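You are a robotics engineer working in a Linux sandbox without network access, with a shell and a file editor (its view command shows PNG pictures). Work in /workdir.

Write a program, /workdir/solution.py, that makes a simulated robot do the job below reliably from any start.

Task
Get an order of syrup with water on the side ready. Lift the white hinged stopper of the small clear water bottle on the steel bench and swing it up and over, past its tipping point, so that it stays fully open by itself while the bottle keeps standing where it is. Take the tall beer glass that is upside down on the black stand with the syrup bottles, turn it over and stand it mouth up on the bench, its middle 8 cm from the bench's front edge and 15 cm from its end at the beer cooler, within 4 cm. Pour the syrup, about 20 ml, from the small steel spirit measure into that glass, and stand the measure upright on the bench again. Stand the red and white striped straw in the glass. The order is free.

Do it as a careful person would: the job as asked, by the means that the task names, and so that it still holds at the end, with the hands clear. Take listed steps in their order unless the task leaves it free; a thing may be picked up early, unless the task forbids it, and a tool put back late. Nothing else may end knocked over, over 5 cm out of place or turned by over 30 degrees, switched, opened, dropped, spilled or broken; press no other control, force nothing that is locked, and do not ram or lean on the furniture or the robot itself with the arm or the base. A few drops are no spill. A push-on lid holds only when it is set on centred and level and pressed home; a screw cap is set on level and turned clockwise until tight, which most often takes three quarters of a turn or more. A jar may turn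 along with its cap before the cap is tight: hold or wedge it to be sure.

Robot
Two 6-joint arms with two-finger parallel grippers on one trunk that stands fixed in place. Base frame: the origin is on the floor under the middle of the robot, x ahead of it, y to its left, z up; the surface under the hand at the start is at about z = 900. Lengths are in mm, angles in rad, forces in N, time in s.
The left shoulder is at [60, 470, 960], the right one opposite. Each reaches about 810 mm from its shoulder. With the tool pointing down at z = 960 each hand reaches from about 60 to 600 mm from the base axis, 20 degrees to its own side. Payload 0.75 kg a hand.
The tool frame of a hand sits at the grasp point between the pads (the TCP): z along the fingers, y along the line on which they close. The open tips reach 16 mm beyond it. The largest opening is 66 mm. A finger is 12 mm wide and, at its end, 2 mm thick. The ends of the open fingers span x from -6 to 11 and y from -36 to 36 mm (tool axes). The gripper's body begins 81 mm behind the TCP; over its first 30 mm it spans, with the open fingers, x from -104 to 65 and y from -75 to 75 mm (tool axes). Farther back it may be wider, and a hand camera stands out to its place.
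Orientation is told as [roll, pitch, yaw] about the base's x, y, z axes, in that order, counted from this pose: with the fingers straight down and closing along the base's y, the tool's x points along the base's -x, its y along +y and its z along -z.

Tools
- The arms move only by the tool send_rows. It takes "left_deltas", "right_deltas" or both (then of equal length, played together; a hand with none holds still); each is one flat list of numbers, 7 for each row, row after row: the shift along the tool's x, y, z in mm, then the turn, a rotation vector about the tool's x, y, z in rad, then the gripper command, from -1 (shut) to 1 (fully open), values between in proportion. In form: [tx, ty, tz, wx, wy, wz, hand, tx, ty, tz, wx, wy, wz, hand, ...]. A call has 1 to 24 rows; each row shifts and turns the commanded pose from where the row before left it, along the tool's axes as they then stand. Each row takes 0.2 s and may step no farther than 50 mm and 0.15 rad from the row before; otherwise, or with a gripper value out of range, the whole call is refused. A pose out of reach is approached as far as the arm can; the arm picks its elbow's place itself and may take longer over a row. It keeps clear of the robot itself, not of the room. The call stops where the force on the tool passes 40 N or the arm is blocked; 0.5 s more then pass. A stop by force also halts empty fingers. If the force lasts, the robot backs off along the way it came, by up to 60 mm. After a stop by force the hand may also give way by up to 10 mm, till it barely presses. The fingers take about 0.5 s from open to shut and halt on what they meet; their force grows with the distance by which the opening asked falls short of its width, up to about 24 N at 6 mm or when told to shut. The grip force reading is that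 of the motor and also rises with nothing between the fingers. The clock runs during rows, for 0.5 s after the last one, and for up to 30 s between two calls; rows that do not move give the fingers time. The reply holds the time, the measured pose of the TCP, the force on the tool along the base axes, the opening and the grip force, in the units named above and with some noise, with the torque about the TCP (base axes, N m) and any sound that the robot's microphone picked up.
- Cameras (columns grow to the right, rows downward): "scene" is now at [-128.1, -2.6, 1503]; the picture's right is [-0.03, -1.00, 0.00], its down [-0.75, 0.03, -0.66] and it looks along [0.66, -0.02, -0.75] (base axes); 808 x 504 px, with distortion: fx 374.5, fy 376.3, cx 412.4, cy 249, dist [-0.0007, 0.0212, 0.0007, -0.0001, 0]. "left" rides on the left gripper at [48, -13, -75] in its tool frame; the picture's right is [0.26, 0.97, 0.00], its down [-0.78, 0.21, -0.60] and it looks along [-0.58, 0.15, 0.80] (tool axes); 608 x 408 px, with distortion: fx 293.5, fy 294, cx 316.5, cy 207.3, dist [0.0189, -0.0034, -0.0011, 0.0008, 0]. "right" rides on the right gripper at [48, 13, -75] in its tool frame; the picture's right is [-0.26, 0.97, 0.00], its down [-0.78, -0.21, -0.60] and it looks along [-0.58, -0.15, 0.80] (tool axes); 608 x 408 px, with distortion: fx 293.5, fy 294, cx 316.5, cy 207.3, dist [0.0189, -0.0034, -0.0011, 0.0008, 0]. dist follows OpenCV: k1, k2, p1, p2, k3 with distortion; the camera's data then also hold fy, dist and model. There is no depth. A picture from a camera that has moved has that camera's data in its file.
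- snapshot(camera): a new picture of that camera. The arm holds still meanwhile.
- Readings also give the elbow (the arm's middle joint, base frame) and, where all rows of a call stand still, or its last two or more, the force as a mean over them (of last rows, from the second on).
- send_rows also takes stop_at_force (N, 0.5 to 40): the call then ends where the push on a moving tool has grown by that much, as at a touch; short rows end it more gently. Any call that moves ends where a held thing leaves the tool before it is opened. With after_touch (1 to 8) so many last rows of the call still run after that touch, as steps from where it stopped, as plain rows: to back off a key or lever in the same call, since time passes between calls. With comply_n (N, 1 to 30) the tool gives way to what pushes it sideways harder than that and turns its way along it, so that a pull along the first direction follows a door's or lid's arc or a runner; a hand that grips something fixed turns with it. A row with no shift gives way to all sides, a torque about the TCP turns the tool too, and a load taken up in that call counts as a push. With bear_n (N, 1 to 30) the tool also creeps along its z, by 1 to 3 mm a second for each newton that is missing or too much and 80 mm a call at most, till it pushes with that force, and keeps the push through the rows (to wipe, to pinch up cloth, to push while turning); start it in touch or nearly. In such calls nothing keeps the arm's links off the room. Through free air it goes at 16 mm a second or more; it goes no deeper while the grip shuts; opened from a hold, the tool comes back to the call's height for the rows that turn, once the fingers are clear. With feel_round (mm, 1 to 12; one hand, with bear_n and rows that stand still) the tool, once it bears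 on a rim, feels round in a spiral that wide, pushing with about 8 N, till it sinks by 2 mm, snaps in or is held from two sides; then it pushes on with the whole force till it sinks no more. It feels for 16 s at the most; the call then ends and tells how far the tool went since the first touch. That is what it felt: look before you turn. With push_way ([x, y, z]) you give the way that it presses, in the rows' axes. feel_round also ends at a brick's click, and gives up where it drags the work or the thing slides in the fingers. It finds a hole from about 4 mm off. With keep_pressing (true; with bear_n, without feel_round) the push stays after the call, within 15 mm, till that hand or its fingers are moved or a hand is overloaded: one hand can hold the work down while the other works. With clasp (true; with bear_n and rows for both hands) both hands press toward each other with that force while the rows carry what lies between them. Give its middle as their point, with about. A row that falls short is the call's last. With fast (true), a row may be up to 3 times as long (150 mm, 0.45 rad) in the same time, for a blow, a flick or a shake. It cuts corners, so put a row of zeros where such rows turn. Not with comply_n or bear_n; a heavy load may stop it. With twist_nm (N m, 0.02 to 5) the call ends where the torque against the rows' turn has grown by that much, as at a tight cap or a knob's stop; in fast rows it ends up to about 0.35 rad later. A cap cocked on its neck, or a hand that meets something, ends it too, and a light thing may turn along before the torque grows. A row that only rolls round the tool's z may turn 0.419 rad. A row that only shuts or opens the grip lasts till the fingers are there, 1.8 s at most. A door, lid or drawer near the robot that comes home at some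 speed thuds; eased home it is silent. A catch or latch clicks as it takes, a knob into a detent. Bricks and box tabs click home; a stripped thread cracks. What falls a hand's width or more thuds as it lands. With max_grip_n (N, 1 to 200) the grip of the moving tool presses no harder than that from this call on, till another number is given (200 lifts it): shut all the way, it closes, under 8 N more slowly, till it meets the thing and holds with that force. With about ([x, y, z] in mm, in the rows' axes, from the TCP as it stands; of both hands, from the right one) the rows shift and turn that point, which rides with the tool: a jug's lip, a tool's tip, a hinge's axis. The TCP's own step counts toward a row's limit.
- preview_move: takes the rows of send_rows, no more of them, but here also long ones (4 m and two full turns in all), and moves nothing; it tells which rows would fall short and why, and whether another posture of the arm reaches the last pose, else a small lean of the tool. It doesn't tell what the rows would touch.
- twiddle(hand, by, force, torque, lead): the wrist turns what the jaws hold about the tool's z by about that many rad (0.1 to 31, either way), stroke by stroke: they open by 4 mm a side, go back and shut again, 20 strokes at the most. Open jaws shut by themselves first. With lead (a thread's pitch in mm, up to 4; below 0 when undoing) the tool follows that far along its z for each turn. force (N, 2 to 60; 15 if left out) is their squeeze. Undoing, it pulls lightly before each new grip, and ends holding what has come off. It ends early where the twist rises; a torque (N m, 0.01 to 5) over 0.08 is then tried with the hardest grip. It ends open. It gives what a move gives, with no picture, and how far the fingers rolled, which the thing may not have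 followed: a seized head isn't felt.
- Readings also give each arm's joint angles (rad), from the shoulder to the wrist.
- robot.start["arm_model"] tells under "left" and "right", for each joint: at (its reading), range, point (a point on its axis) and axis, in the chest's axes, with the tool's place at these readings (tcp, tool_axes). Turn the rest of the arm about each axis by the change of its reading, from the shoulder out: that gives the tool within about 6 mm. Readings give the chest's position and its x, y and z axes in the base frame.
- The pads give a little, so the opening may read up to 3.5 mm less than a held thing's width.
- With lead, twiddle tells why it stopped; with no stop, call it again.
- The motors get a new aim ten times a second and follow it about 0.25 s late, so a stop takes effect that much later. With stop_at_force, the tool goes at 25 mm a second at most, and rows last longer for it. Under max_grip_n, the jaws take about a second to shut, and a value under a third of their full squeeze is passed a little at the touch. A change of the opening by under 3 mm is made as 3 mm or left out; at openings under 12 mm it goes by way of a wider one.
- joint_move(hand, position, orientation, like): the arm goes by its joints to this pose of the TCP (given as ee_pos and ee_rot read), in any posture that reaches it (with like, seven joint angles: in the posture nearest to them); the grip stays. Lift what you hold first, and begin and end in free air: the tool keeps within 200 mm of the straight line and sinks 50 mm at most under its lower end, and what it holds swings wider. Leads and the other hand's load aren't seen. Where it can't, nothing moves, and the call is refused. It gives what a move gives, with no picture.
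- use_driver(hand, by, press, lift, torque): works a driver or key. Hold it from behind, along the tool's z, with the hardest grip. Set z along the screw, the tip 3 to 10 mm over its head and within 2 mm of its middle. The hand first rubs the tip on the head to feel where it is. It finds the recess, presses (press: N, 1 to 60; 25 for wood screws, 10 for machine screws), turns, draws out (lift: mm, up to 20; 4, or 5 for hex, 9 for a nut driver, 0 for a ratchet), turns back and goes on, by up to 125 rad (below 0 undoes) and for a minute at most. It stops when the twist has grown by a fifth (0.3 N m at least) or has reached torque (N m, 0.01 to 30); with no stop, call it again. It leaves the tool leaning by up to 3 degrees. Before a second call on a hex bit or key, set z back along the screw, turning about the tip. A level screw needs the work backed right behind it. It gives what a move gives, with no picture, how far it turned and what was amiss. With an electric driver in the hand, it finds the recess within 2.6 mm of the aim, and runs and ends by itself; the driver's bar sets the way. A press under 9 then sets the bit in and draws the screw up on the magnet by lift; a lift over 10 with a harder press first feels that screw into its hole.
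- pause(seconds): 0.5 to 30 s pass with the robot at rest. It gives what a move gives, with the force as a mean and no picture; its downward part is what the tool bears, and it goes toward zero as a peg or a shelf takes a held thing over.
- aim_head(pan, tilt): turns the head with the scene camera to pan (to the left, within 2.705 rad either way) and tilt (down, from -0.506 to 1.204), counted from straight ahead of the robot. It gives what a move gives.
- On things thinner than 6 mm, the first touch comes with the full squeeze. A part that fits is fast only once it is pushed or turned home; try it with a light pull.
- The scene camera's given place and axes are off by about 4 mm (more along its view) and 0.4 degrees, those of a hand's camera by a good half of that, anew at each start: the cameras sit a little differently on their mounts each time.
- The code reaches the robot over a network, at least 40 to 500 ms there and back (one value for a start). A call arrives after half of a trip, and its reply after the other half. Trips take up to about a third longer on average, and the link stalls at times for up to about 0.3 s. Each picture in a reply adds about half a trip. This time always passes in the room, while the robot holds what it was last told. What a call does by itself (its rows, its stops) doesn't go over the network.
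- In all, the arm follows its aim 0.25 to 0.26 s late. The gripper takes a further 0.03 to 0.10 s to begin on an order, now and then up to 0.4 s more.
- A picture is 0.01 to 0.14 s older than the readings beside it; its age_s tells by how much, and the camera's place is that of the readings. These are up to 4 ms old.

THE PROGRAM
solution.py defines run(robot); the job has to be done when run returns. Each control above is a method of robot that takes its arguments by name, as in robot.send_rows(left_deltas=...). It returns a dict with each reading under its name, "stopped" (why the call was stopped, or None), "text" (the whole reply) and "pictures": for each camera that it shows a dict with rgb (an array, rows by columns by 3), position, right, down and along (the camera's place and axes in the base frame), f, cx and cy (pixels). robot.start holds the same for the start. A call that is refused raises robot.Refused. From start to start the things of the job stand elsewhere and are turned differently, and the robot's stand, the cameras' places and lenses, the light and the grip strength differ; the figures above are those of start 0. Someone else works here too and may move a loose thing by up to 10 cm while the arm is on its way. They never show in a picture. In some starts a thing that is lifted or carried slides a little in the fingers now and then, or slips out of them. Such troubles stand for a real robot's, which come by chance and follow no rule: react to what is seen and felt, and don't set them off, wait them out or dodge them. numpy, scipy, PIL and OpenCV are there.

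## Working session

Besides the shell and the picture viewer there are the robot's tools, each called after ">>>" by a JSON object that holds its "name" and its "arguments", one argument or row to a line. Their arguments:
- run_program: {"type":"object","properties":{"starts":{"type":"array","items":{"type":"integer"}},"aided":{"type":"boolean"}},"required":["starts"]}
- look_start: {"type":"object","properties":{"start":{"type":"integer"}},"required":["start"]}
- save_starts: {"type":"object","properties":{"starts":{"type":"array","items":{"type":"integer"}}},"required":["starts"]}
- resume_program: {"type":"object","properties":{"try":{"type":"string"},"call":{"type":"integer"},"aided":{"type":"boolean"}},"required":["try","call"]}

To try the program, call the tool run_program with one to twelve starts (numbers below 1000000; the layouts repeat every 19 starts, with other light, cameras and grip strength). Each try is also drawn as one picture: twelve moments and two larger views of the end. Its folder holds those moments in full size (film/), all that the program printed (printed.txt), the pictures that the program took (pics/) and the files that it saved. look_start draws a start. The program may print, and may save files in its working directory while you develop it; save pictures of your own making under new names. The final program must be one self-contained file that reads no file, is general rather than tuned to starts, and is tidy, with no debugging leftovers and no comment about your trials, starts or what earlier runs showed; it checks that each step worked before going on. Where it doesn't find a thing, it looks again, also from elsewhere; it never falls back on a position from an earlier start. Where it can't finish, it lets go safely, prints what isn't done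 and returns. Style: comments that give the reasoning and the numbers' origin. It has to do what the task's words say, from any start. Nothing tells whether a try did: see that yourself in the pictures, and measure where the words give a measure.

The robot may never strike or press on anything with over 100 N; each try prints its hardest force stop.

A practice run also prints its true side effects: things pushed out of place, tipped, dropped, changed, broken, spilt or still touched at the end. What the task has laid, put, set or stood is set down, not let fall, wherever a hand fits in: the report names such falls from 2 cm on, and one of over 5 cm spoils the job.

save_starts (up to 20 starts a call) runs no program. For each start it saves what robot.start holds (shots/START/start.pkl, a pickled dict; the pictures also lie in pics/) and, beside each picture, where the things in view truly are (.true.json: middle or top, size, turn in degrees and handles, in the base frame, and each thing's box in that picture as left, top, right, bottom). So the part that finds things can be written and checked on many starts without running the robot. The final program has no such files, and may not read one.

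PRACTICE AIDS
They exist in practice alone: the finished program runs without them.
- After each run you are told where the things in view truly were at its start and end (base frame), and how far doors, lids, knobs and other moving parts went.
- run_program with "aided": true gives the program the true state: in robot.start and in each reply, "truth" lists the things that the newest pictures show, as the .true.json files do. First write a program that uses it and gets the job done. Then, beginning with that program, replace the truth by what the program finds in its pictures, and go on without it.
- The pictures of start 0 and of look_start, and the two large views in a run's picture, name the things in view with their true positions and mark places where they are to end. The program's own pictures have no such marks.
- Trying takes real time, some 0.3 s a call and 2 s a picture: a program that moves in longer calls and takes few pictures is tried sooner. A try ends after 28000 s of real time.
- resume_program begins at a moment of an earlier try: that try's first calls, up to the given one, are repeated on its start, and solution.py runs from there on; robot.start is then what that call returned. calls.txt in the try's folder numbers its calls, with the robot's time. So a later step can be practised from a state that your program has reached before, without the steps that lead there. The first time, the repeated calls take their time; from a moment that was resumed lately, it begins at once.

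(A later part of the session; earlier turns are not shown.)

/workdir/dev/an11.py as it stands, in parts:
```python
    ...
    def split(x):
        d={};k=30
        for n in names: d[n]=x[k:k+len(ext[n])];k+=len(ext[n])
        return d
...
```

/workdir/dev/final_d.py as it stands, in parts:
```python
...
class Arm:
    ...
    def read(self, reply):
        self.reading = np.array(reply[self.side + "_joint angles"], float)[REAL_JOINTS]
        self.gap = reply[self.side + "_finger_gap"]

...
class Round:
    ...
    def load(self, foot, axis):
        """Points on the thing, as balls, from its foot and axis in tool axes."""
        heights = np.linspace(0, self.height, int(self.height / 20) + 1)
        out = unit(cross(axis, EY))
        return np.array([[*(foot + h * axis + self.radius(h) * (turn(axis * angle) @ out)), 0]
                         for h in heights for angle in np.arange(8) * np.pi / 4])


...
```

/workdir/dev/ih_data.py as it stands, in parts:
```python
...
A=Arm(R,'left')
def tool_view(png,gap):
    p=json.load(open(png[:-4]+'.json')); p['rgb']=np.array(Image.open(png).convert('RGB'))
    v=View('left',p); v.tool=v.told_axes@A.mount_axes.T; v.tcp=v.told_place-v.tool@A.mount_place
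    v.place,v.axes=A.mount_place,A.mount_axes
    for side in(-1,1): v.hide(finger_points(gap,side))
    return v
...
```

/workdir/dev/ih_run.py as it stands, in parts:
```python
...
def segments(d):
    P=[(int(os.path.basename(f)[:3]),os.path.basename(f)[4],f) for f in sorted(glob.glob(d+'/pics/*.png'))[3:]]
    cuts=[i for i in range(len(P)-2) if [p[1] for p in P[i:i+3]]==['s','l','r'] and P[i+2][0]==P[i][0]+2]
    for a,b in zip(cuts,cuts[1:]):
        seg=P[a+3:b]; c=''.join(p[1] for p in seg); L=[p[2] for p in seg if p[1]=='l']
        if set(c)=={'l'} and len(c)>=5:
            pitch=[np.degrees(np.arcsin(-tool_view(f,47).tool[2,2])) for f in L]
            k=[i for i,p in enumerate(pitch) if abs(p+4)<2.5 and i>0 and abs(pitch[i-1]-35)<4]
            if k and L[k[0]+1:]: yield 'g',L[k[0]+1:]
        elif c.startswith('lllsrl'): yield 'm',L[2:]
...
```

```bash
cd /workdir/dev; python3 - <<'EOF'
s=open('ih_data.py').read()
s=s.replace("""v.tool=v.told_axes@A.mount_axes.T; v.tcp=v.told_place-v.tool@A.mount_place
    v.place,v.axes=A.mount_place,A.mount_axes""","""v.place,v.axes,mp,ma=pickle.load(open('/workdir/dev/mounts/'+png.split('/')[-3],'rb'))
    v.tool=v.told_axes@ma.T; v.tcp=v.told_place-v.tool@mp""")
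open('ih_data.py','w').write(s)
s=open('ih_run.py').read()
s=s.replace("abs(p+4)<2.5 and i>0 and abs(pitch[i-1]-35)<4","-14<p<0 and i>0 and abs(pitch[i-1]-35)<9")
open('ih_run.py','w').write(s)
EOF
export OMP_NUM_THREADS=1 OPENBLAS_NUM_THREADS=1; R=/workdir/runs; (python3 ih_run.py /tmp/ih_a.pkl $R/037_* $R/033_start1[78][0-3] $R/033_start17[489] > /tmp/ih_a.txt 2>&1) & python3 ih_run.py /tmp/ih_b.pkl $R/034_* $R/033_start18[4-8] > /tmp/ih_b.txt 2>&1; wait; cat /tmp/ih_a.txt /tmp/ih_b.txt | sed 's/-0\([,°]\)/0\1/g; s/°//g' | sort -k3,3 -s | cut -c5-
```

```text
193 g -3,1,0 -3,1,0 -2,2,-1
201 g 1,2,2 -5,6,1 -5,6,1 -5,6,-1
202 g -3,1,-1 -9,6,-3 -9,6,-3 -9,6,-3
203 g -4,3,0 -7,6,-2 -7,6,-2
204 g -1,0,0 -5,3,2 -5,3,2 -5,3,2
205 g -1,0,0 -2,0,1 -2,0,0
206 g 17,7,-3 17,8,-4 17,7,-4
207 g -4,1,0 -3,1,-1 -4,1,-1
208 g -2,2,-1 -2,2,-1 -2,2,-2
209 g -9,4,0 -8,4,0 -8,4,0 -10,5,0
210 g -5,4,-1 -6,5,0 -6,5,-1
211 g 19,0,0 20,-1,0 19,0,0 19,0,-1
181 g 2,1,0 2,1,0 2,0,-1
182 g -3,1,0 -3,1,0 -4,1,0
183 g -1,1,0 -1,1,0 -1,1,0
174 g -1,3,0 -1,3,0 -1,2,-1
178 g -1,0,0 -1,0,0 -1,0,-1
179 g -3,4,0 -7,6,-1 -10,8,-1 -9,9,-4
189 g 1,3,-2 1,2,-1 1,2,-2
190 g -1,2,0 -1,2,0 -1,2,0
191 g -7,5,0 -8,6,0 -7,6,-1 -3,6,-1
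192 g -5,2,0 -5,2,0 -5,2,0
193 g -4,2,0 -4,1,0 -4,2,0
195 g -3,3,0 -3,3,0 -2,3,-1
196 g 0,0,0 0,0,1 0,0,0
197 g -4,2,0 -4,2,0 -4,2,0
198 g -3,2,-2 -3,1,-1 -2,1,-2
200 g -1,1,0 -3,3,-2 -6,7,-4
184 g -3,1,0 -4,1,1 -4,1,0
185 g -3,3,0 -2,2,0 -6,4,0
186 g -5,1,0 -4,0,0 -4,0,0
187 g -1,0,0 -7,4,-1 -8,3,-2
188 g -3,2,0 -3,2,0 -2,1,-1
193 m -1,1,-8 -1,1,-8 -2,0,0 -2,0,1 -2,0,0 -2,0,2 -2,0,1 -2,0,2
201 m 0,1,1 0,1,3 1,0,6 1,1,6 2,1,6 1,1,6
202 m -3,-1,1 -4,0,2 -4,0,2 -3,-1,1 -3,0,1 -3,0,2
203 m -1,-2,0 -1,-2,-3 1,-2,3 1,-2,5 1,0,6 1,-1,5 1,-2,5 1,-3,9
204 m 0,-1,1 0,-1,2 0,-1,1 0,-1,2 0,-2,3 1,3,3 1,-2,4 1,-2,4 1,4,4 1,-2,4 1,-2,4 1,-2,4
204 m 0,1,0 0,1,0 0,1,0 0,1,1 0,1,1 0,1,1
205 m -1,1,1 -1,2,1 -1,2,0 -1,2,0 -1,1,1 -1,2,1
206 m 0,2,1 0,2,1 0,2,0 0,2,1 0,2,1 0,2,1
207 m 0,0,1 0,1,0 0,1,0 0,0,-1 0,1,1 0,1,0
208 m 0,0,-2 0,2,0 0,1,0 0,2,1 0,2,0 0,2,1
209 m -1,1,2 -1,2,4 -1,2,4 -1,0,0 -1,1,2 0,-1,-2
210 m -1,0,1 -1,-1,1 -1,0,0 -1,-1,1 0,0,1 -1,1,4
211 m 0,-1,2 1,-2,5 1,-2,6 1,-2,6 1,-3,7 1,-3,8
180 m 1,1,1 1,1,1 1,1,0 1,1,2 1,1,1 1,1,3
181 m 0,0,1 0,0,3 0,0,2 0,0,6 1,0,6 0,0,8
182 m -2,2,2 -2,2,2 1,3,2 1,2,3 2,1,7 1,1,8
183 m -2,1,3 -2,-1,2 -2,1,4 -1,-1,1 -1,-1,0 -2,1,5
174 m 1,1,-9 0,-1,2 0,-1,2 0,-1,1 1,0,5 1,0,4 1,0,4
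178 m -2,0,0 -2,0,0 -2,0,1 1,0,2 1,0,2 2,-1,6
179 m 0,-1,-3 0,-1,-3 0,1,0 0,0,-1 0,1,0 0,1,0
189 m -1,0,2 -1,0,1 2,-1,6 2,-1,10 2,-1,10 1,-2,13 1,-2,14 1,-2,14 1,-2,14
190 m 0,1,0 0,1,0 0,2,0 0,1,1 0,1,1 0,2,2
191 m 0,1,1 0,2,0 1,2,-5 0,0,-3 0,2,-1 0,2,0 1,1,0 1,1,-2
192 m -2,2,0 -2,2,1 -2,2,0 -1,2,1 -1,2,1 -1,3,1
193 m -1,1,-7 -2,-1,2 -2,-1,2 -2,-1,0 -1,1,-7 -2,-1,0 -2,-1,2
194 m 0,2,0 -1,2,2 0,2,0 1,0,-2 1,2,4 1,2,4 1,2,4
195 m -2,0,1 1,0,6 2,0,6 2,0,6 2,-1,9 2,-2,14 1,-2,14 1,-2,15
196 m 0,-1,1 0,0,5 0,1,4 0,0,6 0,1,3 0,-1,7
197 m -1,3,1 -2,3,1 -1,3,0 -1,3,0 -1,3,0 -1,3,0
198 m 0,1,1 0,1,1 0,1,0 0,1,2 1,1,2 0,1,2
199 m 1,1,0 1,1,0 1,1,0 1,1,0 1,1,1 1,1,1
200 m -1,1,1 7,9,1 7,9,1 8,8,2 6,10,0 6,9,-1 3,8,1
184 m -2,-1,1 -2,-1,1 -2,0,0 -2,0,3 -2,-1,1 -2,0,1
185 m 1,0,1 1,0,1 1,0,0 1,0,1 1,0,1 1,0,1
186 m 2,0,0 2,0,2 2,1,1 2,0,2 2,1,3 2,2,6
187 m -2,0,2 -1,0,2 -1,0,1 -1,-1,2 -1,0,2 -1,0,3
188 m 0,0,3 0,0,3 0,0,2 0,0,3 0,0,3 0,1,4
```

```bash
cd /workdir; cmp solution.py dev/final_d.py && echo same; wc solution.py; ls dev/parts
```

```text
same
 1886 12475 95431 solution.py
a_base.py
b_arm.py
c_calib.py
d_find.py
d_round.py
d_stopper.py
d_straw.py
e_room.py
e_room_eyes.py
f_job.py
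g_stopper.py
h_glass.py
i_syrup.py
j_straw.py
k_run.py
```

```bash
cd /workdir; sed -n 1,420p solution.py
```

```text
"""Gets an order of syrup with water on the side ready. Lengths are in mm, in the base frame.

The arms' readings are off by degrees, so arms and cameras are first calibrated on the scratches
of the bench. Then the program repeats: look at everything with the hands clear, and do the first
thing that isn't so yet. The left hand holds the bottle while the right one swings the stopper;
the left hand turns the glass over and pours; either hand stands the straw in the glass.
"""
import copy
import warnings
from collections import Counter
from contextlib import suppress
from itertools import product

import cv2
import numpy as np
from scipy.ndimage import maximum_filter, uniform_filter1d
from scipy.optimize import least_squares, minimize
from scipy.spatial.distance import cdist
from scipy.spatial.transform import Rotation

TOP = 900.0                                # height of the bench and of the black stand
EY, UP = np.eye(3)[1:]
FINGERS_DOWN = np.diag([-1.0, 1.0, -1.0])  # the tool's axes at roll = pitch = yaw = 0
FULL_GAP = 66.0                            # the fingers' largest opening


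# --- Geometry and pictures -----------------------------------------------------------------

class Trouble(Exception):
    """A step can't go on as planned."""


def unit(v):
    return v / np.linalg.norm(v, axis=-1, keepdims=True)


def cross(a, b):
    """Cross products along the last axis; several times faster than numpy's for short lists."""
    return a[..., [1, 2, 0]] * b[..., [2, 0, 1]] - a[..., [2, 0, 1]] * b[..., [1, 2, 0]]


def turn(vector):
    """Rotation matrix of a rotation vector."""
    return cv2.Rodrigues(np.array(vector, float))[0]


def turn_of(matrix):
    return Rotation.from_matrix(matrix).as_rotvec()


def squared(matrix):
    """The rotation nearest to a matrix of rounded axes."""
    u, _, vt = np.linalg.svd(matrix)
    return u @ vt


def heading(yaw):
    return np.array([np.cos(np.radians(yaw)), np.sin(np.radians(yaw)), 0.0])


def aim(yaw, down, roll=0.0):
    """Tool axes for fingers that point toward yaw and so far down (degrees).

    At roll 0 the jaws close level and the hand's camera is underneath; at 180 it is on top.
    """
    yaw, down, roll = np.radians([yaw, down - 90.0, roll])
    return turn(yaw * UP) @ turn(down * EY) @ FINGERS_DOWN @ turn(roll * UP)


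def level(yaw, axis, lean=0.0):
    """Tool axes toward yaw that stand a held thing upright, or lean its foot forward by so many degrees."""
    return aim(yaw, np.degrees(np.arctan2(-axis[2], abs(axis[0]))) - lean, 180 * (axis[0] > 0))


def yaw_of(way):
    return np.degrees(np.arctan2(way[1], way[0]))


def back(pose, distance):
    """A pose, which is the TCP's place and the tool's axes, drawn back along its fingers."""
    return pose[0] - distance * pose[1][:, 2], pose[1]


def raised(pose, height):
    return pose[0] + height * UP, pose[1]


def angle_between(a, b):
    return np.degrees(np.arccos(np.clip(unit(a) @ unit(b), -1.0, 1.0)))


class View:
    """A picture with its camera. The calibration keeps place and axes up to date."""

    def __init__(self, name, picture):
        self.name, self.rgb = name, np.asarray(picture["rgb"])
        self.told_place = np.array(picture["position"], float)
        self.told_axes = squared(np.array([picture[k] for k in ("right", "down", "along")], float).T)
        self.place, self.axes = self.told_place, self.told_axes
        self.focal = np.array([picture["f"], picture.get("fy", picture["f"])], float)
        self.centre = np.array([picture["cx"], picture["cy"]], float)
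        self.dist = np.array(picture.get("dist", np.zeros(5)), float)
        # On a log scale, contrasts don't depend on the brightness of the light.
        self.grey = np.log(cv2.cvtColor(self.rgb, cv2.COLOR_RGB2GRAY).astype(np.float32) + 10)
        self.free = np.ones(self.grey.shape, np.uint8)  # 0 where the robot hides the room
        self.free[:3] = self.free[-3:] = self.free[:, :3] = self.free[:, -3:] = 0
        self.joints, self.fields = None, {}

    def pixels(self, points):
        local = (np.asarray(points, float) - self.place) @ self.axes
        depth = np.maximum(local[..., 2], 1e-3)
        x, y = np.clip(local[..., 0] / depth, -2, 2), np.clip(local[..., 1] / depth, -2, 2)
        k1, k2, p1, p2, k3 = self.dist
        r = x * x + y * y
        gain = 1 + r * (k1 + r * (k2 + r * k3))
        return np.stack([x * gain + 2 * p1 * x * y + p2 * (r + 2 * x * x),
                         y * gain + 2 * p2 * x * y + p1 * (r + 2 * y * y)], -1) * self.focal + self.centre

    def sample(self, image, points):
        """Values of an image of this view at a grid of points in the room."""
        uv = self.pixels(points).astype(np.float32)
        return cv2.remap(image, uv[..., 0], uv[..., 1], cv2.INTER_LINEAR)

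    def hide(self, points, margin=4):
        """Marks the outline of a convex part of the robot as hiding the room."""
        points = points[(points - self.place) @ self.axes[:, 2] > 3]
        if len(points) >= 3:
            hull = cv2.convexHull(np.rint(self.pixels(points)).astype(np.int32))
            cv2.fillConvexPoly(self.free, hull, 0)
            cv2.polylines(self.free, [hull], True, 0, 2 * margin + 1)


def at_height(place, rays, z):
    """Where rays from a place meet the level z."""
    return place + rays * ((z - place[..., 2]) / rays[..., 2])[..., None]


def level_grid(x0, x1, y0, y1, step, z=TOP):
    x, y = np.meshgrid(np.arange(x0, x1, step), np.arange(y0, y1, step), indexing="ij")
    return np.stack([x, y, np.full(x.shape, z)], -1)


def around(place, reach):
    """Places 3 mm apart on the level of this one."""
    return place + level_grid(-reach, reach + 1, -reach, reach + 1, 3.0, 0.0).reshape(-1, 3)


# --- The arm -------------------------------------------------------------------------------

REAL_JOINTS = [0, 1, 3, 4, 5, 6]  # the third of the seven readings is a dummy
# From commanded against read joint angles: friction makes a joint trail by PLAY on either side
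# of where gravity leaves it (SAG). Each is a fixed part and a part per metre of the hand's lever.
PLAY = np.array([[3.0, 2.0, 8.0, 3.0, 4.0, 4.0], [0, 37, 0, 0, 0, 0]]) / 1000
SAG = np.array([[0.0, -6.0, 6.0, 0.0, 0.0, 0.0], [0, 57, 0, 52, 27, 0]]) / 1000
# The hand's shape in tool axes, from the task's figures and from pictures of one hand taken by
# the other. A finger is a V frame, given as sections (z, x from, x to, inner y, outer y).
FINGER = [(16, -4, 10, 0, 3), (0, -10, 15, 1, 8), (-20, -19, 23, 2, 14),
          (-40, -27, 30, 3, 21), (-60, -30, 31, 3, 24)]
HAND_BLOCKS = [((-31, 31), (-75, 75), (-97, -66)),       # rail
               ((31, 65), (-28, 28), (-92, -64)),        # camera
               ((-110, -62), (-23, 23), (-138, -92)),    # bracket opposite the camera
               ((-62, 26), (-22, 22), (-138, -100))]     # motor


def block_points(block):
    """Points no more than 22 mm apart on the faces of a box."""
    sides = [np.linspace(a, b, int(np.ceil((b - a) / 22)) + 1) for a, b in block]
    points = np.stack(np.meshgrid(*sides), -1).reshape(-1, 3)
    return points[np.isin(points, np.ravel(block)).any(1)]


def finger_points(gap, side):
    return np.array([[x, side * (gap / 2 + y), z] for z, *s in FINGER for x in s[:2] for y in s[2:]], float)


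HAND_POINTS = np.vstack([block_points(block) for block in HAND_BLOCKS])
NO_LOAD = np.zeros((0, 4))


def levers(tcp, tool, points, axes):
    """The lever in metres about each joint of the hand's weight, which lies 100 behind the TCP."""
    return cross(tcp - 100 * tool[:, 2] - points, axes)[:, 2] / 1000


class Arm:
    """One arm. Its joints and poses are the true ones: the readings, corrected by errors.

    errors holds the six joints' offsets, the foot's shift (x, y, z) and lean (about x, y), and
    how far the second to fifth joint flex for each metre of the hand's lever.
    """

    def __init__(self, robot, side):
        self.robot, self.side = robot, side
        model, chest = robot.start["arm_model"][side], np.array(robot.start["chest position"])
        self.model_at, self.limits, points, axes = (
            np.array(model[key], float)[REAL_JOINTS] for key in ("at", "range", "point", "axis"))
        self.model_points, self.model_axes = points + chest, unit(axes)
        self.model_tcp, self.model_tool = model["tcp"] + chest, squared(np.array(model["tool_axes"]).T)
        view = View(side, robot.start["pictures"][side])
        self.mount_place = self.model_tool.T @ (view.place - self.model_tcp)
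        self.mount_axes = self.model_tool.T @ view.axes
        self.errors = np.zeros(15)
        self.way, self.bias = np.zeros(6), np.zeros((2, 6))  # each joint's last direction; see follow
        self.command, self.grip = self.model_at.copy(), 1.0
        self.thing = self.foot = self.axis = None  # what is held, with its foot and axis in tool axes
        self.load = NO_LOAD  # balls (centre in tool axes, radius) that outline it
        self.origin, self.trail = None, []  # where its foot was taken from, and the joints passed since
        self.read(robot.start)
        self.ideal = copy.copy(self)  # the arm as its controller takes it to be

    def read(self, reply):
        self.reading = np.array(reply[self.side + "_joint angles"], float)[REAL_JOINTS]
        self.gap = reply[self.side + "_finger_gap"]

    def _check_grip(self):
        if self.thing and self.gap < self.thing.gaps[0]:
            name, self.thing, self.load = self.thing.name, None, NO_LOAD
            raise Trouble(f"the {name} has slipped out of the fingers")

    @property
    def offset(self):
        return self.errors[:6]

    @property
    def joints(self):
        return self.reading + self.offset

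    def chain(self, joints, errors=None):
        """The TCP, the tool's axes, and each joint's point and axis."""
        rotation, shift, points, axes = np.eye(3), np.zeros(3), np.empty((6, 3)), np.empty((6, 3))
        for i, angle in enumerate(joints - self.model_at):
            points[i], axes[i] = rotation @ self.model_points[i] + shift, rotation @ self.model_axes[i]
            rotation = rotation @ turn(self.model_axes[i] * angle)
            shift = points[i] - rotation @ self.model_points[i]
        errors = self.errors if errors is None else errors
        tcp, tool = rotation @ self.model_tcp + shift, rotation @ self.model_tool
        spins = axes * (np.r_[0, errors[11:], 0] * levers(tcp, tool, points, axes))[:, None]
        spins[0] = errors[9], errors[10], 0
        return tcp + errors[6:9] + cross(spins, tcp - points).sum(0), turn(spins.sum(0)) @ tool, points, axes

    def pose(self, joints=None):
        return self.chain(self.joints if joints is None else joints)[:2]

    def solve(self, place, tool, near):
        """The joints for a pose, in the posture of near; None if it is out of reach."""
        joints = np.array(near, float)
        for _ in range(30):
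            tcp, now, points, axes = self.chain(joints)
            error = np.r_[(place - tcp) / 300, turn_of(tool @ now.T)]  # 300 mm count as 1 rad
            if np.abs(error).max() < 1e-4:
                return joints
            jacobian = np.r_[cross(axes, tcp - points).T / 300, axes.T]
            step = jacobian.T @ np.linalg.solve(jacobian @ jacobian.T + 1e-5 * np.eye(6), error)
            joints += step * min(1.0, 0.6 / np.abs(step).max())
        return None

    def slack(self, joints):
        """How near any joint comes to the end of its range."""
        motor = np.asarray(joints) - self.offset
        return np.minimum(motor - self.limits[:, 0], self.limits[:, 1] - motor).min()

    def postures(self, place, tool):
        """The joints for a pose with the elbow up, for either bend of the wrist."""
        wrist = place - 200 * tool[:, 2] - self.model_points[1]  # the wrist is 200 behind the TCP
        if np.linalg.norm(wrist) > 595:  # upper arm 306 and forearm 300, not quite straight
            return []
        waist = np.arctan2(wrist[1], wrist[0]) * self.model_axes[0, 2]
        joints = self.solve(place, tool, [waist, 0.0, 1.6, 0.5, 0.8, 0.0])
        if joints is None or joints[2] < 0.1:
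            return []
        both = [(j + np.pi) % (2 * np.pi) - np.pi
                for j in (joints, joints * [1, 1, 1, 1, -1, 1] + [0, 0, 0, np.pi, 0, np.pi])]
        both = [self.solve(place, tool, j) for j in both]
        return [j for j in both if j is not None and self.slack(j) > 0.04]

    def track(self, poses, near):
        """The joints along poses; None where one is out of reach, or wrist or elbow would straighten."""
        path = []
        for place, tool in poses:
            joints = self.solve(place, tool, near)
            if joints is None or self.slack(joints) < 0.01 or joints[4] * np.sign(near[4]) < 0.12 or joints[2] < 0.35:
                return None
            path.append(joints)
            near = joints
        return path

    def balls(self, joints, gap, load=None, fingers=True):
        """Points with radii that outline the arm, its hand and its load."""
        tcp, tool, points, _ = self.chain(joints)
        hand = np.vstack([HAND_POINTS] + [finger_points(gap, side) for side in (-1, 1) if fingers])
        local = np.vstack([np.c_[hand, np.zeros(len(hand))], [[0, 0, -150, 36], [0, 0, -190, 40]],
                           self.load if load is None else load])
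        shoulder, elbow, wrist = points[1], points[2], points[4]
        share = np.linspace(0, 1, 9)[:, None]
        links = np.vstack([np.c_[wrist + (elbow - wrist) * share, [40] * 4 + [30] * 5],
                           np.c_[elbow + (shoulder - elbow) * share[:6], [38] * 6]])
        return np.vstack([np.c_[tcp + local[:, :3] @ tool.T, local[:, 3]], links])

    def hull(self):
        """A few large balls that cover the arm as it stands."""
        tcp, tool = self.pose()
        hand = np.array([(0, 0, -15, 30 + self.gap / 4), (0, -45, -78, 46), (0, 45, -78, 46), (45, 0, -78, 34),
                         (-85, 0, -115, 40), (-20, 0, -120, 48)])
        return np.vstack([np.c_[tcp + hand[:, :3] @ tool.T, hand[:, 3]], self.balls(self.joints, 0)[-15:]])

    def _rows(self, commands):
        """Rows that lead the command through these motor angles, each within 50 mm and 0.15 rad."""
        rows, (place, tool) = [], self.ideal.pose(self.command)
        for command in commands:
            goal, goal_tool = self.ideal.pose(command)
            spin = turn_of(tool.T @ goal_tool)
            count = int(span((place, tool), (goal, goal_tool), 48, 0.145)) + 1
            shift = (goal - place) / count
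            for _ in range(count):
                rows.append([*(tool.T @ shift), *(spin / count), self.grip])
                tool = tool @ turn(spin / count)
            place, tool, self.command = goal, goal_tool, command
        return np.array(rows)

    def _command_for(self, joints):
        """The motor angles to ask for, so that the arm comes to rest at these joints."""
        factors = np.array([np.ones(6), levers(*self.chain(joints))])
        sag, play = (SAG * factors).sum(0), (PLAY * np.abs(factors)).sum(0)
        bias = (self.bias[0] * (1 - self.way) + self.bias[1] * (1 + self.way)) / 2
        return joints - self.offset - sag - bias + play * self.way

    def _send(self, rows, **options):
        for first in range(0, len(rows), 24):
            reply = self.robot.send_rows(
                **{self.side + "_deltas": rows[first:first + 24].ravel().tolist()}, **options)
            self.read(reply)
            if reply["stopped"] or self.thing and self.gap < self.thing.gaps[0]:
                self.command = self.reading
                self.jump(self.joints)
                raise Trouble(f"the {self.side} arm was stopped: {reply['stopped']}")

    def jump(self, joints):
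        """A move by the joints. Rows are relative; this also tells where the command now stands."""
        self.way = np.zeros(6)
        command = self._command_for(joints)
        place, tool = self.ideal.pose(command)
        with warnings.catch_warnings():
            warnings.simplefilter("ignore")  # a level hand has no unique angles; any will do
            angles = Rotation.from_matrix(tool @ FINGERS_DOWN).as_euler("xyz")
        reply = self.robot.joint_move(hand=self.side, position=place.tolist(), orientation=angles.tolist(),
                                      like=np.insert(command, 2, 0.0).tolist())
        self.read(reply)
        self.command = command
        self.trail.append(joints)
        self._check_grip()
        if reply["stopped"] or np.abs(self.joints - joints).max() > 0.5:
            self.command = self.reading
            raise Trouble(f"the {self.side} arm didn't reach its posture: {reply['stopped']}")

    def follow(self, path, learn=1.0):
        """Plays joint vectors, one a row, with friction and sag fed forward.

        What a joint still lacks at the end is learnt as a bias for its direction, and half of
        it for the other. Nothing must be learnt where the hand may bear on something.
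        """
        commands, before, start = [], self.joints, self.reading
        for joints in path:
            self.way = np.clip(self.way + (joints - before) / 0.002, -1, 1)  # friction turns round in 0.004 rad
            commands.append(self._command_for(joints))
            before = joints
        self._send(self._rows(commands))
        self.trail += path[5:-1:6] + path[-1:]
        lack = np.clip(self.joints - path[-1], -0.03, 0.03)
        lack *= learn * ((np.abs(self.reading - start) > 0.004) | (np.abs(lack) > 0.0025))
        self.bias += lack * (0.75 + 0.25 * np.array([-self.way, self.way]))

    def line(self, place, tool=None, speed=100.0, spin=0.5, learn=1.0):
        """Goes straight to a pose, easing in and out; speeds are peaks, per second."""
        start = self.pose()
        self.sweep(eased(start, (place, start[1] if tool is None else tool), speed, spin), learn)

    def sweep(self, poses, learn=1.0):
        """Passes through poses that lie 0.2 s apart."""
        path = self.track(poses, self.joints)
        if path is None:
            raise Trouble(f"the {self.side} arm has no way to {np.round(poses[-1][0])}")
        self.follow(path, learn)

    def go(self, place, tool=None, speed=100.0, spin=0.5, within=1.5):
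        """A straight move, then small ones until the hand is within so many mm."""
        tool = self.pose()[1] if tool is None else tool
        for _ in range(5):
            self.line(place, tool, speed, spin)
            tcp, now = self.pose()
            if np.linalg.norm(tcp - place) < within and np.linalg.norm(turn_of(now.T @ tool)) < 0.01 * within:
                return
            speed, spin = min(speed, 30.0), min(spin, 0.2)

    def touch_down(self, place, tool, beyond):
        """Lowers the hand to where it should bear on the bench, and on; tells whether it met something."""
        self.go(place + 14 * UP, tool, 50)
        self.line(place + 7 * UP, tool, 20)  # learns how the joints trail on the way down
        for depth in np.arange(0.0, beyond + 4, 4):
            self.line(place - depth * UP, tool, 15, learn=0)
            lag = self.pose()[0][2] - place[2] + depth
            if lag > 3.5:  # in free air it is under 2
                self.line(place + (lag - depth - 1) * UP, tool, 15, learn=0)
                return True
        return False

    def swing(self, goal):
        """Goes straight in joint space, with steps that keep the tool near the limits for a row."""
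        start = self.joints
        count = int(np.max(np.abs(goal - start) / [0.07, 0.07, 0.09, 0.12, 0.1, 0.14]) * 1.5) + 2
        path = [start + (goal - start) * share for share in ease(count)]
        if min(abs(joints[4]) for joints in [start] + path) > 0.25:
            return self.follow(path, 0.4)  # at speed, much of what is lacking is chance
        # With the wrist nearly straight, tool poses don't tell the posture: go by the joints,
        # in short legs so that the way stays the one that was checked.
        legs = int(np.max(np.abs(goal - start) / [0.6, 0.6, 0.6, 1.3, 0.9, 1.8])) + 1
        for leg in range(1, legs + 1):
            joints = start + (goal - start) * leg / legs
            if abs(joints[4]) < 0.12:
                joints[4] = np.copysign(0.12, goal[4])
            self.jump(joints)
```

```bash
cd /workdir/dev/parts; cat f_job.py
```

```text
# --- The job -------------------------------------------------------------------------------

# Poses for calibrating, as (place from the bench's corner, yaw, down, roll): they all show the
# bare front of the bench, and between them every joint swings by a radian or so.
SURVEY = {
    "left": [((-80, -20, 210), -70, 40, -75), ((130, -30, 260), -100, 40, -105), ((100, -110, 200), -100, 40, -15),
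             ((0, -150, 220), -50, 75, 60), ((-10, -120, 230), -20, 80, 0), ((-70, -180, 230), -40, 20, 165)],
    "right": [((20, -730, 170), 40, 30, -135), ((130, -560, 260), 100, 20, 105), ((60, -520, 200), 30, 85, 0),
              ((-20, -460, 220), -20, 50, 0), ((-60, -420, 170), 40, 40, -75)],
}
# Where an idle hand waits: clear of the work, with its camera overlooking it.
LOOKOUT = {"left": ((60, -10, 280), -70, 68, 0), "right": ((-5, -460, 245), 68, 48, 0)}
# Further places to look down on while something doesn't show.
SEARCH = [("left", (130, -130, 60)), ("right", (110, -400, 40)), ("left", (220, -220, 60))]
BOTTLE = ("bottle", "neck", "stopper")
# Scores from which a match counts as a sighting: between what the things score and their look-alikes.
SIGHTED = {"stopper": 0.42, "measure": 0.3, "glass": 0.27, "straw": 0.4}
MOVED = 14.0  # a thing that is this far from where it was expected has been moved; less is corrected


def pick_best(options, need, what):
    """Of options that begin with their merit, the best without it."""
    merit, *rest = max(options, key=lambda option: option[0], default=(-np.inf,))
    print('   plan', what, 'merit %.1f' % merit)  #D
    if merit < need:
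        raise Trouble(f"there is no clear way to {what}")
    return rest


class Job:
    """The arms, the cameras and the room, and what is known of the things."""

    def __init__(self, robot):
        self.robot = robot
        self.arms = {side: Arm(robot, side) for side in ("left", "right")}
        self.left, self.right = self.arms["left"], self.arms["right"]
        self.eyes = Eyes(robot, self.arms)
        self.corner = self.room = None
        self.hinge, self.swing, self.opening = None, None, 0.0  # the stopper; its opening is in degrees
        self.measure = self.glass = self.straw = None  # the feet of the first two; the straw's middle and direction
        self.glass_taken = self.glass_up = self.poured = self.syrup_in = self.straw_in = False
        self.unseen = set(SIGHTED)
        self.straw_tries = Counter()  # by hand and grip

    def survey(self):
        """Finds the bench, and calibrates the arms and the cameras on it."""
        for pan, tilt in ((0.1, 0.8), (0.0, 0.9), (0.2, 0.7)):
            self.robot.aim_head(pan=pan, tilt=tilt)
            views = self.look("scene")
            self.corner = find_corner(views[0])
            if self.corner is not None:
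                break
        else:
            raise Trouble("the bench's corner doesn't show")
        self.map_room(views, 15)  # a margin for what isn't calibrated yet
        self.eyes.calibration = calibration = Calibration(self.arms, views[0], self.corner)
        for side, arm in self.arms.items():
            arm.jump(arm.joints)
            for shift in ((0, 0, 0), (-20, -25, -15)):
                for place, *angles in SURVEY[side]:
                    postures = [j for j in arm.postures(self.corner + place + shift, aim(*angles)) if j[4] > 0.3]
                    if postures and self.room.clearance(arm, postures[:1], FULL_GAP) > 10:
                        self.room.travel(arm, postures[0])
                        views += self.look(side)
                        calibration.add(views[-1])
                if calibration.count(side) >= 4:
                    break
            else:
                raise Trouble(f"the {side} hand's pictures don't match the bench")
        corner = find_corner(views[0])
        self.corner = self.corner if corner is None else corner
        self.map_room([calibration.correct(view) for view in views], 0)

    def map_room(self, views, margin):
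        """Enters the likeliest places of the tall things as obstacles; they are confirmed before use."""
        self.room = Room(self.corner, self.arms)
        self.hinge = find_hinge(views, self.bench_places(HINGE_HEIGHT))[0]
        self.swing = find_swing(views, self.hinge)
        self.measure = MEASURE.find(views, self.bench_places())[0]
        self.glass = GLASS.find(views[:1], self.stand_places(), -UP)[0]
        print('map', self.corner, self.hinge, self.swing, self.measure, self.glass)  #D
        self.mark(margin)

    def mark(self, margin=0):
        """Enters the loose things in the room. The bottle's sizes are measured in pictures."""
        self.room.put("bottle", self.hinge, 35 + margin, 165)
        self.room.put("neck", self.hinge, 24 + margin, 266)
        dome = self.hinge + DOME * swung(self.swing, self.opening) @ UP
        self.room.put("stopper", dome, 20, dome[2] - TOP + 20, dome[2] - TOP - 20)
        self.room.put("measure", self.measure, 21 + margin, MEASURE.height)
        self.room.put("glass", self.glass, *((45, 215) if self.straw_in else (30 + margin, GLASS.height)))
        self.room.straw = self.straw

    def bench_places(self, height=0.0):
        """The part of the bench that the arms can reach."""
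        return self.corner + level_grid(10, 380, -650, -10, 3.0, height).reshape(-1, 3)

    def stand_places(self):
        """The free part of the black stand, at the height of the upturned glass's foot."""
        return self.corner + level_grid(229, 340, 82, 190, 3.0, GLASS.height).reshape(-1, 3)

    def glass_places(self):
        """Where the glass can stand: not in the bottle, which looks like it, nor among the tumblers."""
        places = self.bench_places()
        from_bottle = np.linalg.norm((places - self.hinge)[:, :2], axis=1)
        return places[(places[:, 0] < self.corner[0] + 260) & (from_bottle > 55)]

    def look(self, *cameras):
        return [self.eyes.take(name) for name in cameras]

    def reach(self, arm, place, tool):
        """Takes the hand to a pose in free air."""
        merit, path = self.room.rate(arm, [(place, tool)], arm.gap)
        if merit < 3:
            raise Trouble(f"the {arm.side} arm can't get to {np.round(place)}")
        if np.abs(path[0] - arm.joints).max() > 0.05:
            self.room.travel(arm, path[0])

    def point_camera(self, arm, target, distance, yaws, tilts):
        """Brings a hand's camera to look at a place. Tilts are pairs of down and roll."""
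        options = []
        for rank, yaw in enumerate(yaws):
            for down, roll in tilts:
                tool = aim(yaw, down, roll)
                # The picture is clear of the fingers 18 degrees off their direction.
                place = target - tool @ (arm.mount_place + distance * unit(np.array([-0.33, 0.0, 1.0])))
                merit, path = self.room.rate(arm, [(place, tool)], arm.gap)
                if path:
                    options.append((merit - 2 * rank - np.abs(path[0] - arm.joints).max(), path[0]))
        self.room.travel(arm, *pick_best(options, 5, f"look at {np.round(target)}"))

    def park(self):
        for arm in (self.left, self.right, self.left):  # one may be in the other's way at first
            with suppress(Trouble):
                place, *angles = LOOKOUT[arm.side]
                self.reach(arm, self.corner + place, aim(*angles))

    def inspect(self):
        """Finds out how everything stands, with the hands clear of it."""
        self.park()
        views = self.look("scene", "left", "right")
        self.locate(views)
        for side, place in SEARCH:
            if self.unseen:
                arm, target = self.arms[side], self.corner + place
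                with suppress(Trouble):
                    self.point_camera(arm, target, 260, yaw_of(target - arm.model_points[1]) + np.array([0, 25, -25]),
                                      [(75, 0), (40, 180)])
                    views += self.look(side)
                    self.locate(views)
                self.park()

    def locate(self, views):
        """Finds the things in these pictures. One that doesn't show keeps its place as an obstacle."""
        self.unseen = set()

        def sighted(name, score):
            print('   see', name, round(score, 2))  #D
            if score < SIGHTED[name]:
                self.unseen.add(name)
            return name not in self.unseen

        hinges = self.bench_places(HINGE_HEIGHT)
        opening, hinge, score = find_stopper(views, hinges, self.hinge, self.swing, self.opening)
        if sighted("stopper", score):
            if opening == 0 and np.linalg.norm(hinge - self.hinge) > MOVED:
                self.swing = find_swing(views, hinge)
            self.opening, self.hinge = opening, hinge
        foot, score = MEASURE.find(views, self.bench_places())
        if sighted("measure", score):
            self.measure = foot
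        if self.glass_taken:
            foot, score = GLASS.find(views, self.glass_places())
            self.glass_up = sighted("glass", score)
            self.glass = foot if self.glass_up else self.glass
        self.syrup_in = self.glass_up and syrup_shade(views[0], self.glass) > 0.4  # bare glass has about 0
        self.straw_in = self.glass_up and find_standing_straw(views, self.glass)[2] >= SIGHTED["straw"]
        middle, way, score = find_lying_straw(views, self.corner)
        self.straw = (middle, way) if not self.straw_in and sighted("straw", score) else None
        print('   state', self.opening, self.hinge, self.swing, self.measure, self.glass, self.glass_up, self.straw, self.straw_in, self.syrup_in, self.unseen)  #D
        if self.glass_up: print('   shade %.2f standing straw %.2f' % (syrup_shade(views[0], self.glass), find_standing_straw(views, self.glass)[2]))  #D
        self.mark()

    def check_bottle(self, views):
        """Someone may have moved it by up to 10 cm while the arms were on their way."""
        hinge, score = find_hinge(views, around(self.hinge, 120), swung(self.swing, self.opening) @ UP)
        print('   hinge', hinge - self.hinge, round(score, 2))  #D
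        if score < SIGHTED["stopper"] or np.linalg.norm(hinge - self.hinge) > MOVED:
            raise Trouble("the bottle isn't where it was")
        self.hinge = hinge

    def check_glass(self, views):
        """A hand hides part of the glass now, so another place within 110 has to fit clearly better to count."""
        places = self.glass_places()
        foot, score = GLASS.find(views, places[np.linalg.norm(places - self.glass, axis=1) < 110])
        print('   check glass', foot - self.glass, round(score, 2), round(GLASS.find(views, around(self.glass, 3))[1], 2))  #D
        if np.linalg.norm(foot - self.glass) > 8 and score > GLASS.find(views, around(self.glass, 3))[1] + 0.04:
            raise Trouble("the glass isn't where it was")

    def regard(self, arm):
        """Sees how the held thing lies in the fingers; tells whether it has slid since the last time."""
        view, = self.look(arm.side)
        foot, axis = arm.foot, arm.axis
        arm.hold(arm.thing, *arm.thing.in_hand(view, *arm.held(), arm.pose()[1]))
        return np.linalg.norm(arm.foot - foot) > 4 or angle_between(arm.axis, axis) > 4


def pick_up(job, arm, thing, foot, axis, tool):
    """Takes a standing thing from where the hand waits before it, and lifts it a little."""
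    arm.set_gap(thing.opening)
    arm.go(*back(thing.grasp(foot, axis, tool), 55), speed=50)
    seen = thing.spot(job.look(arm.side)[0], foot, axis)
    if np.linalg.norm(seen - foot) > MOVED:
        raise Trouble(f"the {thing.name} isn't where it was")
    grasp = thing.grasp(seen, axis, tool)
    arm.line(*back(grasp, 25), 35)
    arm.go(*grasp, speed=25, within=2.5)
    arm.take(thing, seen, axis)
    print('   took', thing.name, arm.gap, tool.T @ (arm.pose()[0] - grasp[0]))  #D
    arm.line(*raised(arm.pose(), 25), 40)


def withdrawn(pose):
    """Where the open fingers are clear of what they held; never downward, where the robot's platform is."""
    place, tool = back(pose, 70)
    return np.r_[place[:2], max(place[2], pose[0][2] + 10)], tool


def standing_ways(job, arm, place, yaw, drop, lean):
    """Ways to hold the thing so high over this place, as (merit, poses to pass, the last pose)."""
    room, now, tool = job.room, arm.pose(), level(yaw, arm.axis, lean)
    pose = place + drop * UP - tool @ arm.foot, tool
    for height in (30, 180):  # between the other things, or over the glass
        over = raised(pose, height)
        way = [raised(now, max(0.0, over[0][2] - now[0][2])), over, raised(pose, 30)]
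        merit, path = room.rate(arm, [now, *way, pose], arm.gap, ("bench",), arm.joints)
        if merit > 0 and room.gaps(arm, path[-1:], FULL_GAP, load=NO_LOAD)["bench"] > 4:
            leaving = room.rate(arm, [pose, withdrawn(pose)], FULL_GAP, ("bench",), path[-1], load=NO_LOAD)[0]
            yield min(merit, leaving) - height / 90 - angle_between(now[1][:, 1], tool[:, 1]) / 30, way, pose


def plan_standing(job, arm, places, yaws):
    """The way to stand the held thing at one of the places, the earlier the better.

    If it has slid so far that the hand would meet the bench first, it has to lean a little, which
    raises the wrist, or even to drop the last bit.
    """
    options = [(-np.inf,)]
    for drop, lean in ((0, 0), (2, -7), (10, -7), (18, -7), (30, -7)):
        for rank, place in enumerate(places):
            options += [(merit - rank / 2, way, pose, drop)
                        for yaw in yaws for merit, way, pose in standing_ways(job, arm, place, yaw, drop, lean)]
            best = max(option[0] for option in options)
            if best >= 14:
                break
        if best >= -2:
            break
    return pick_best(options, -2, f"stand the {arm.thing.name} on the bench")


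def put_down(job, arm, places, yaws):
    """Stands the held thing on the bench and draws the hand back; returns where it stands."""
    job.regard(arm)
    for tries_left in range(4, -1, -1):
        way, last, drop = plan_standing(job, arm, places, yaws)
        print('   stand at', last[0] + last[1] @ arm.foot - job.corner, yaw_of(last[1][:, 2]))  #D
        for pose in way:
            if np.linalg.norm(pose[0] - arm.pose()[0]) > 8:
                arm.line(*pose, 80)
        if job.regard(arm) and tries_left:
            continue
        felt = arm.touch_down(*last, 20)
        job.regard(arm)
        foot, axis = arm.held()
        print('   down', felt, foot - job.corner, angle_between(axis, UP))  #D
        # It would topple from 20 degrees on; the foot's height shows no better than to 10.
        if felt and angle_between(axis, UP) < 10 and foot[2] < TOP + drop + 10 or not tries_left:
            break
        arm.line(*raised(arm.pose(), 30), 40)
    arm.release()
    arm.line(*withdrawn(arm.pose()), 60)
    return np.r_[foot[:2], TOP]
```

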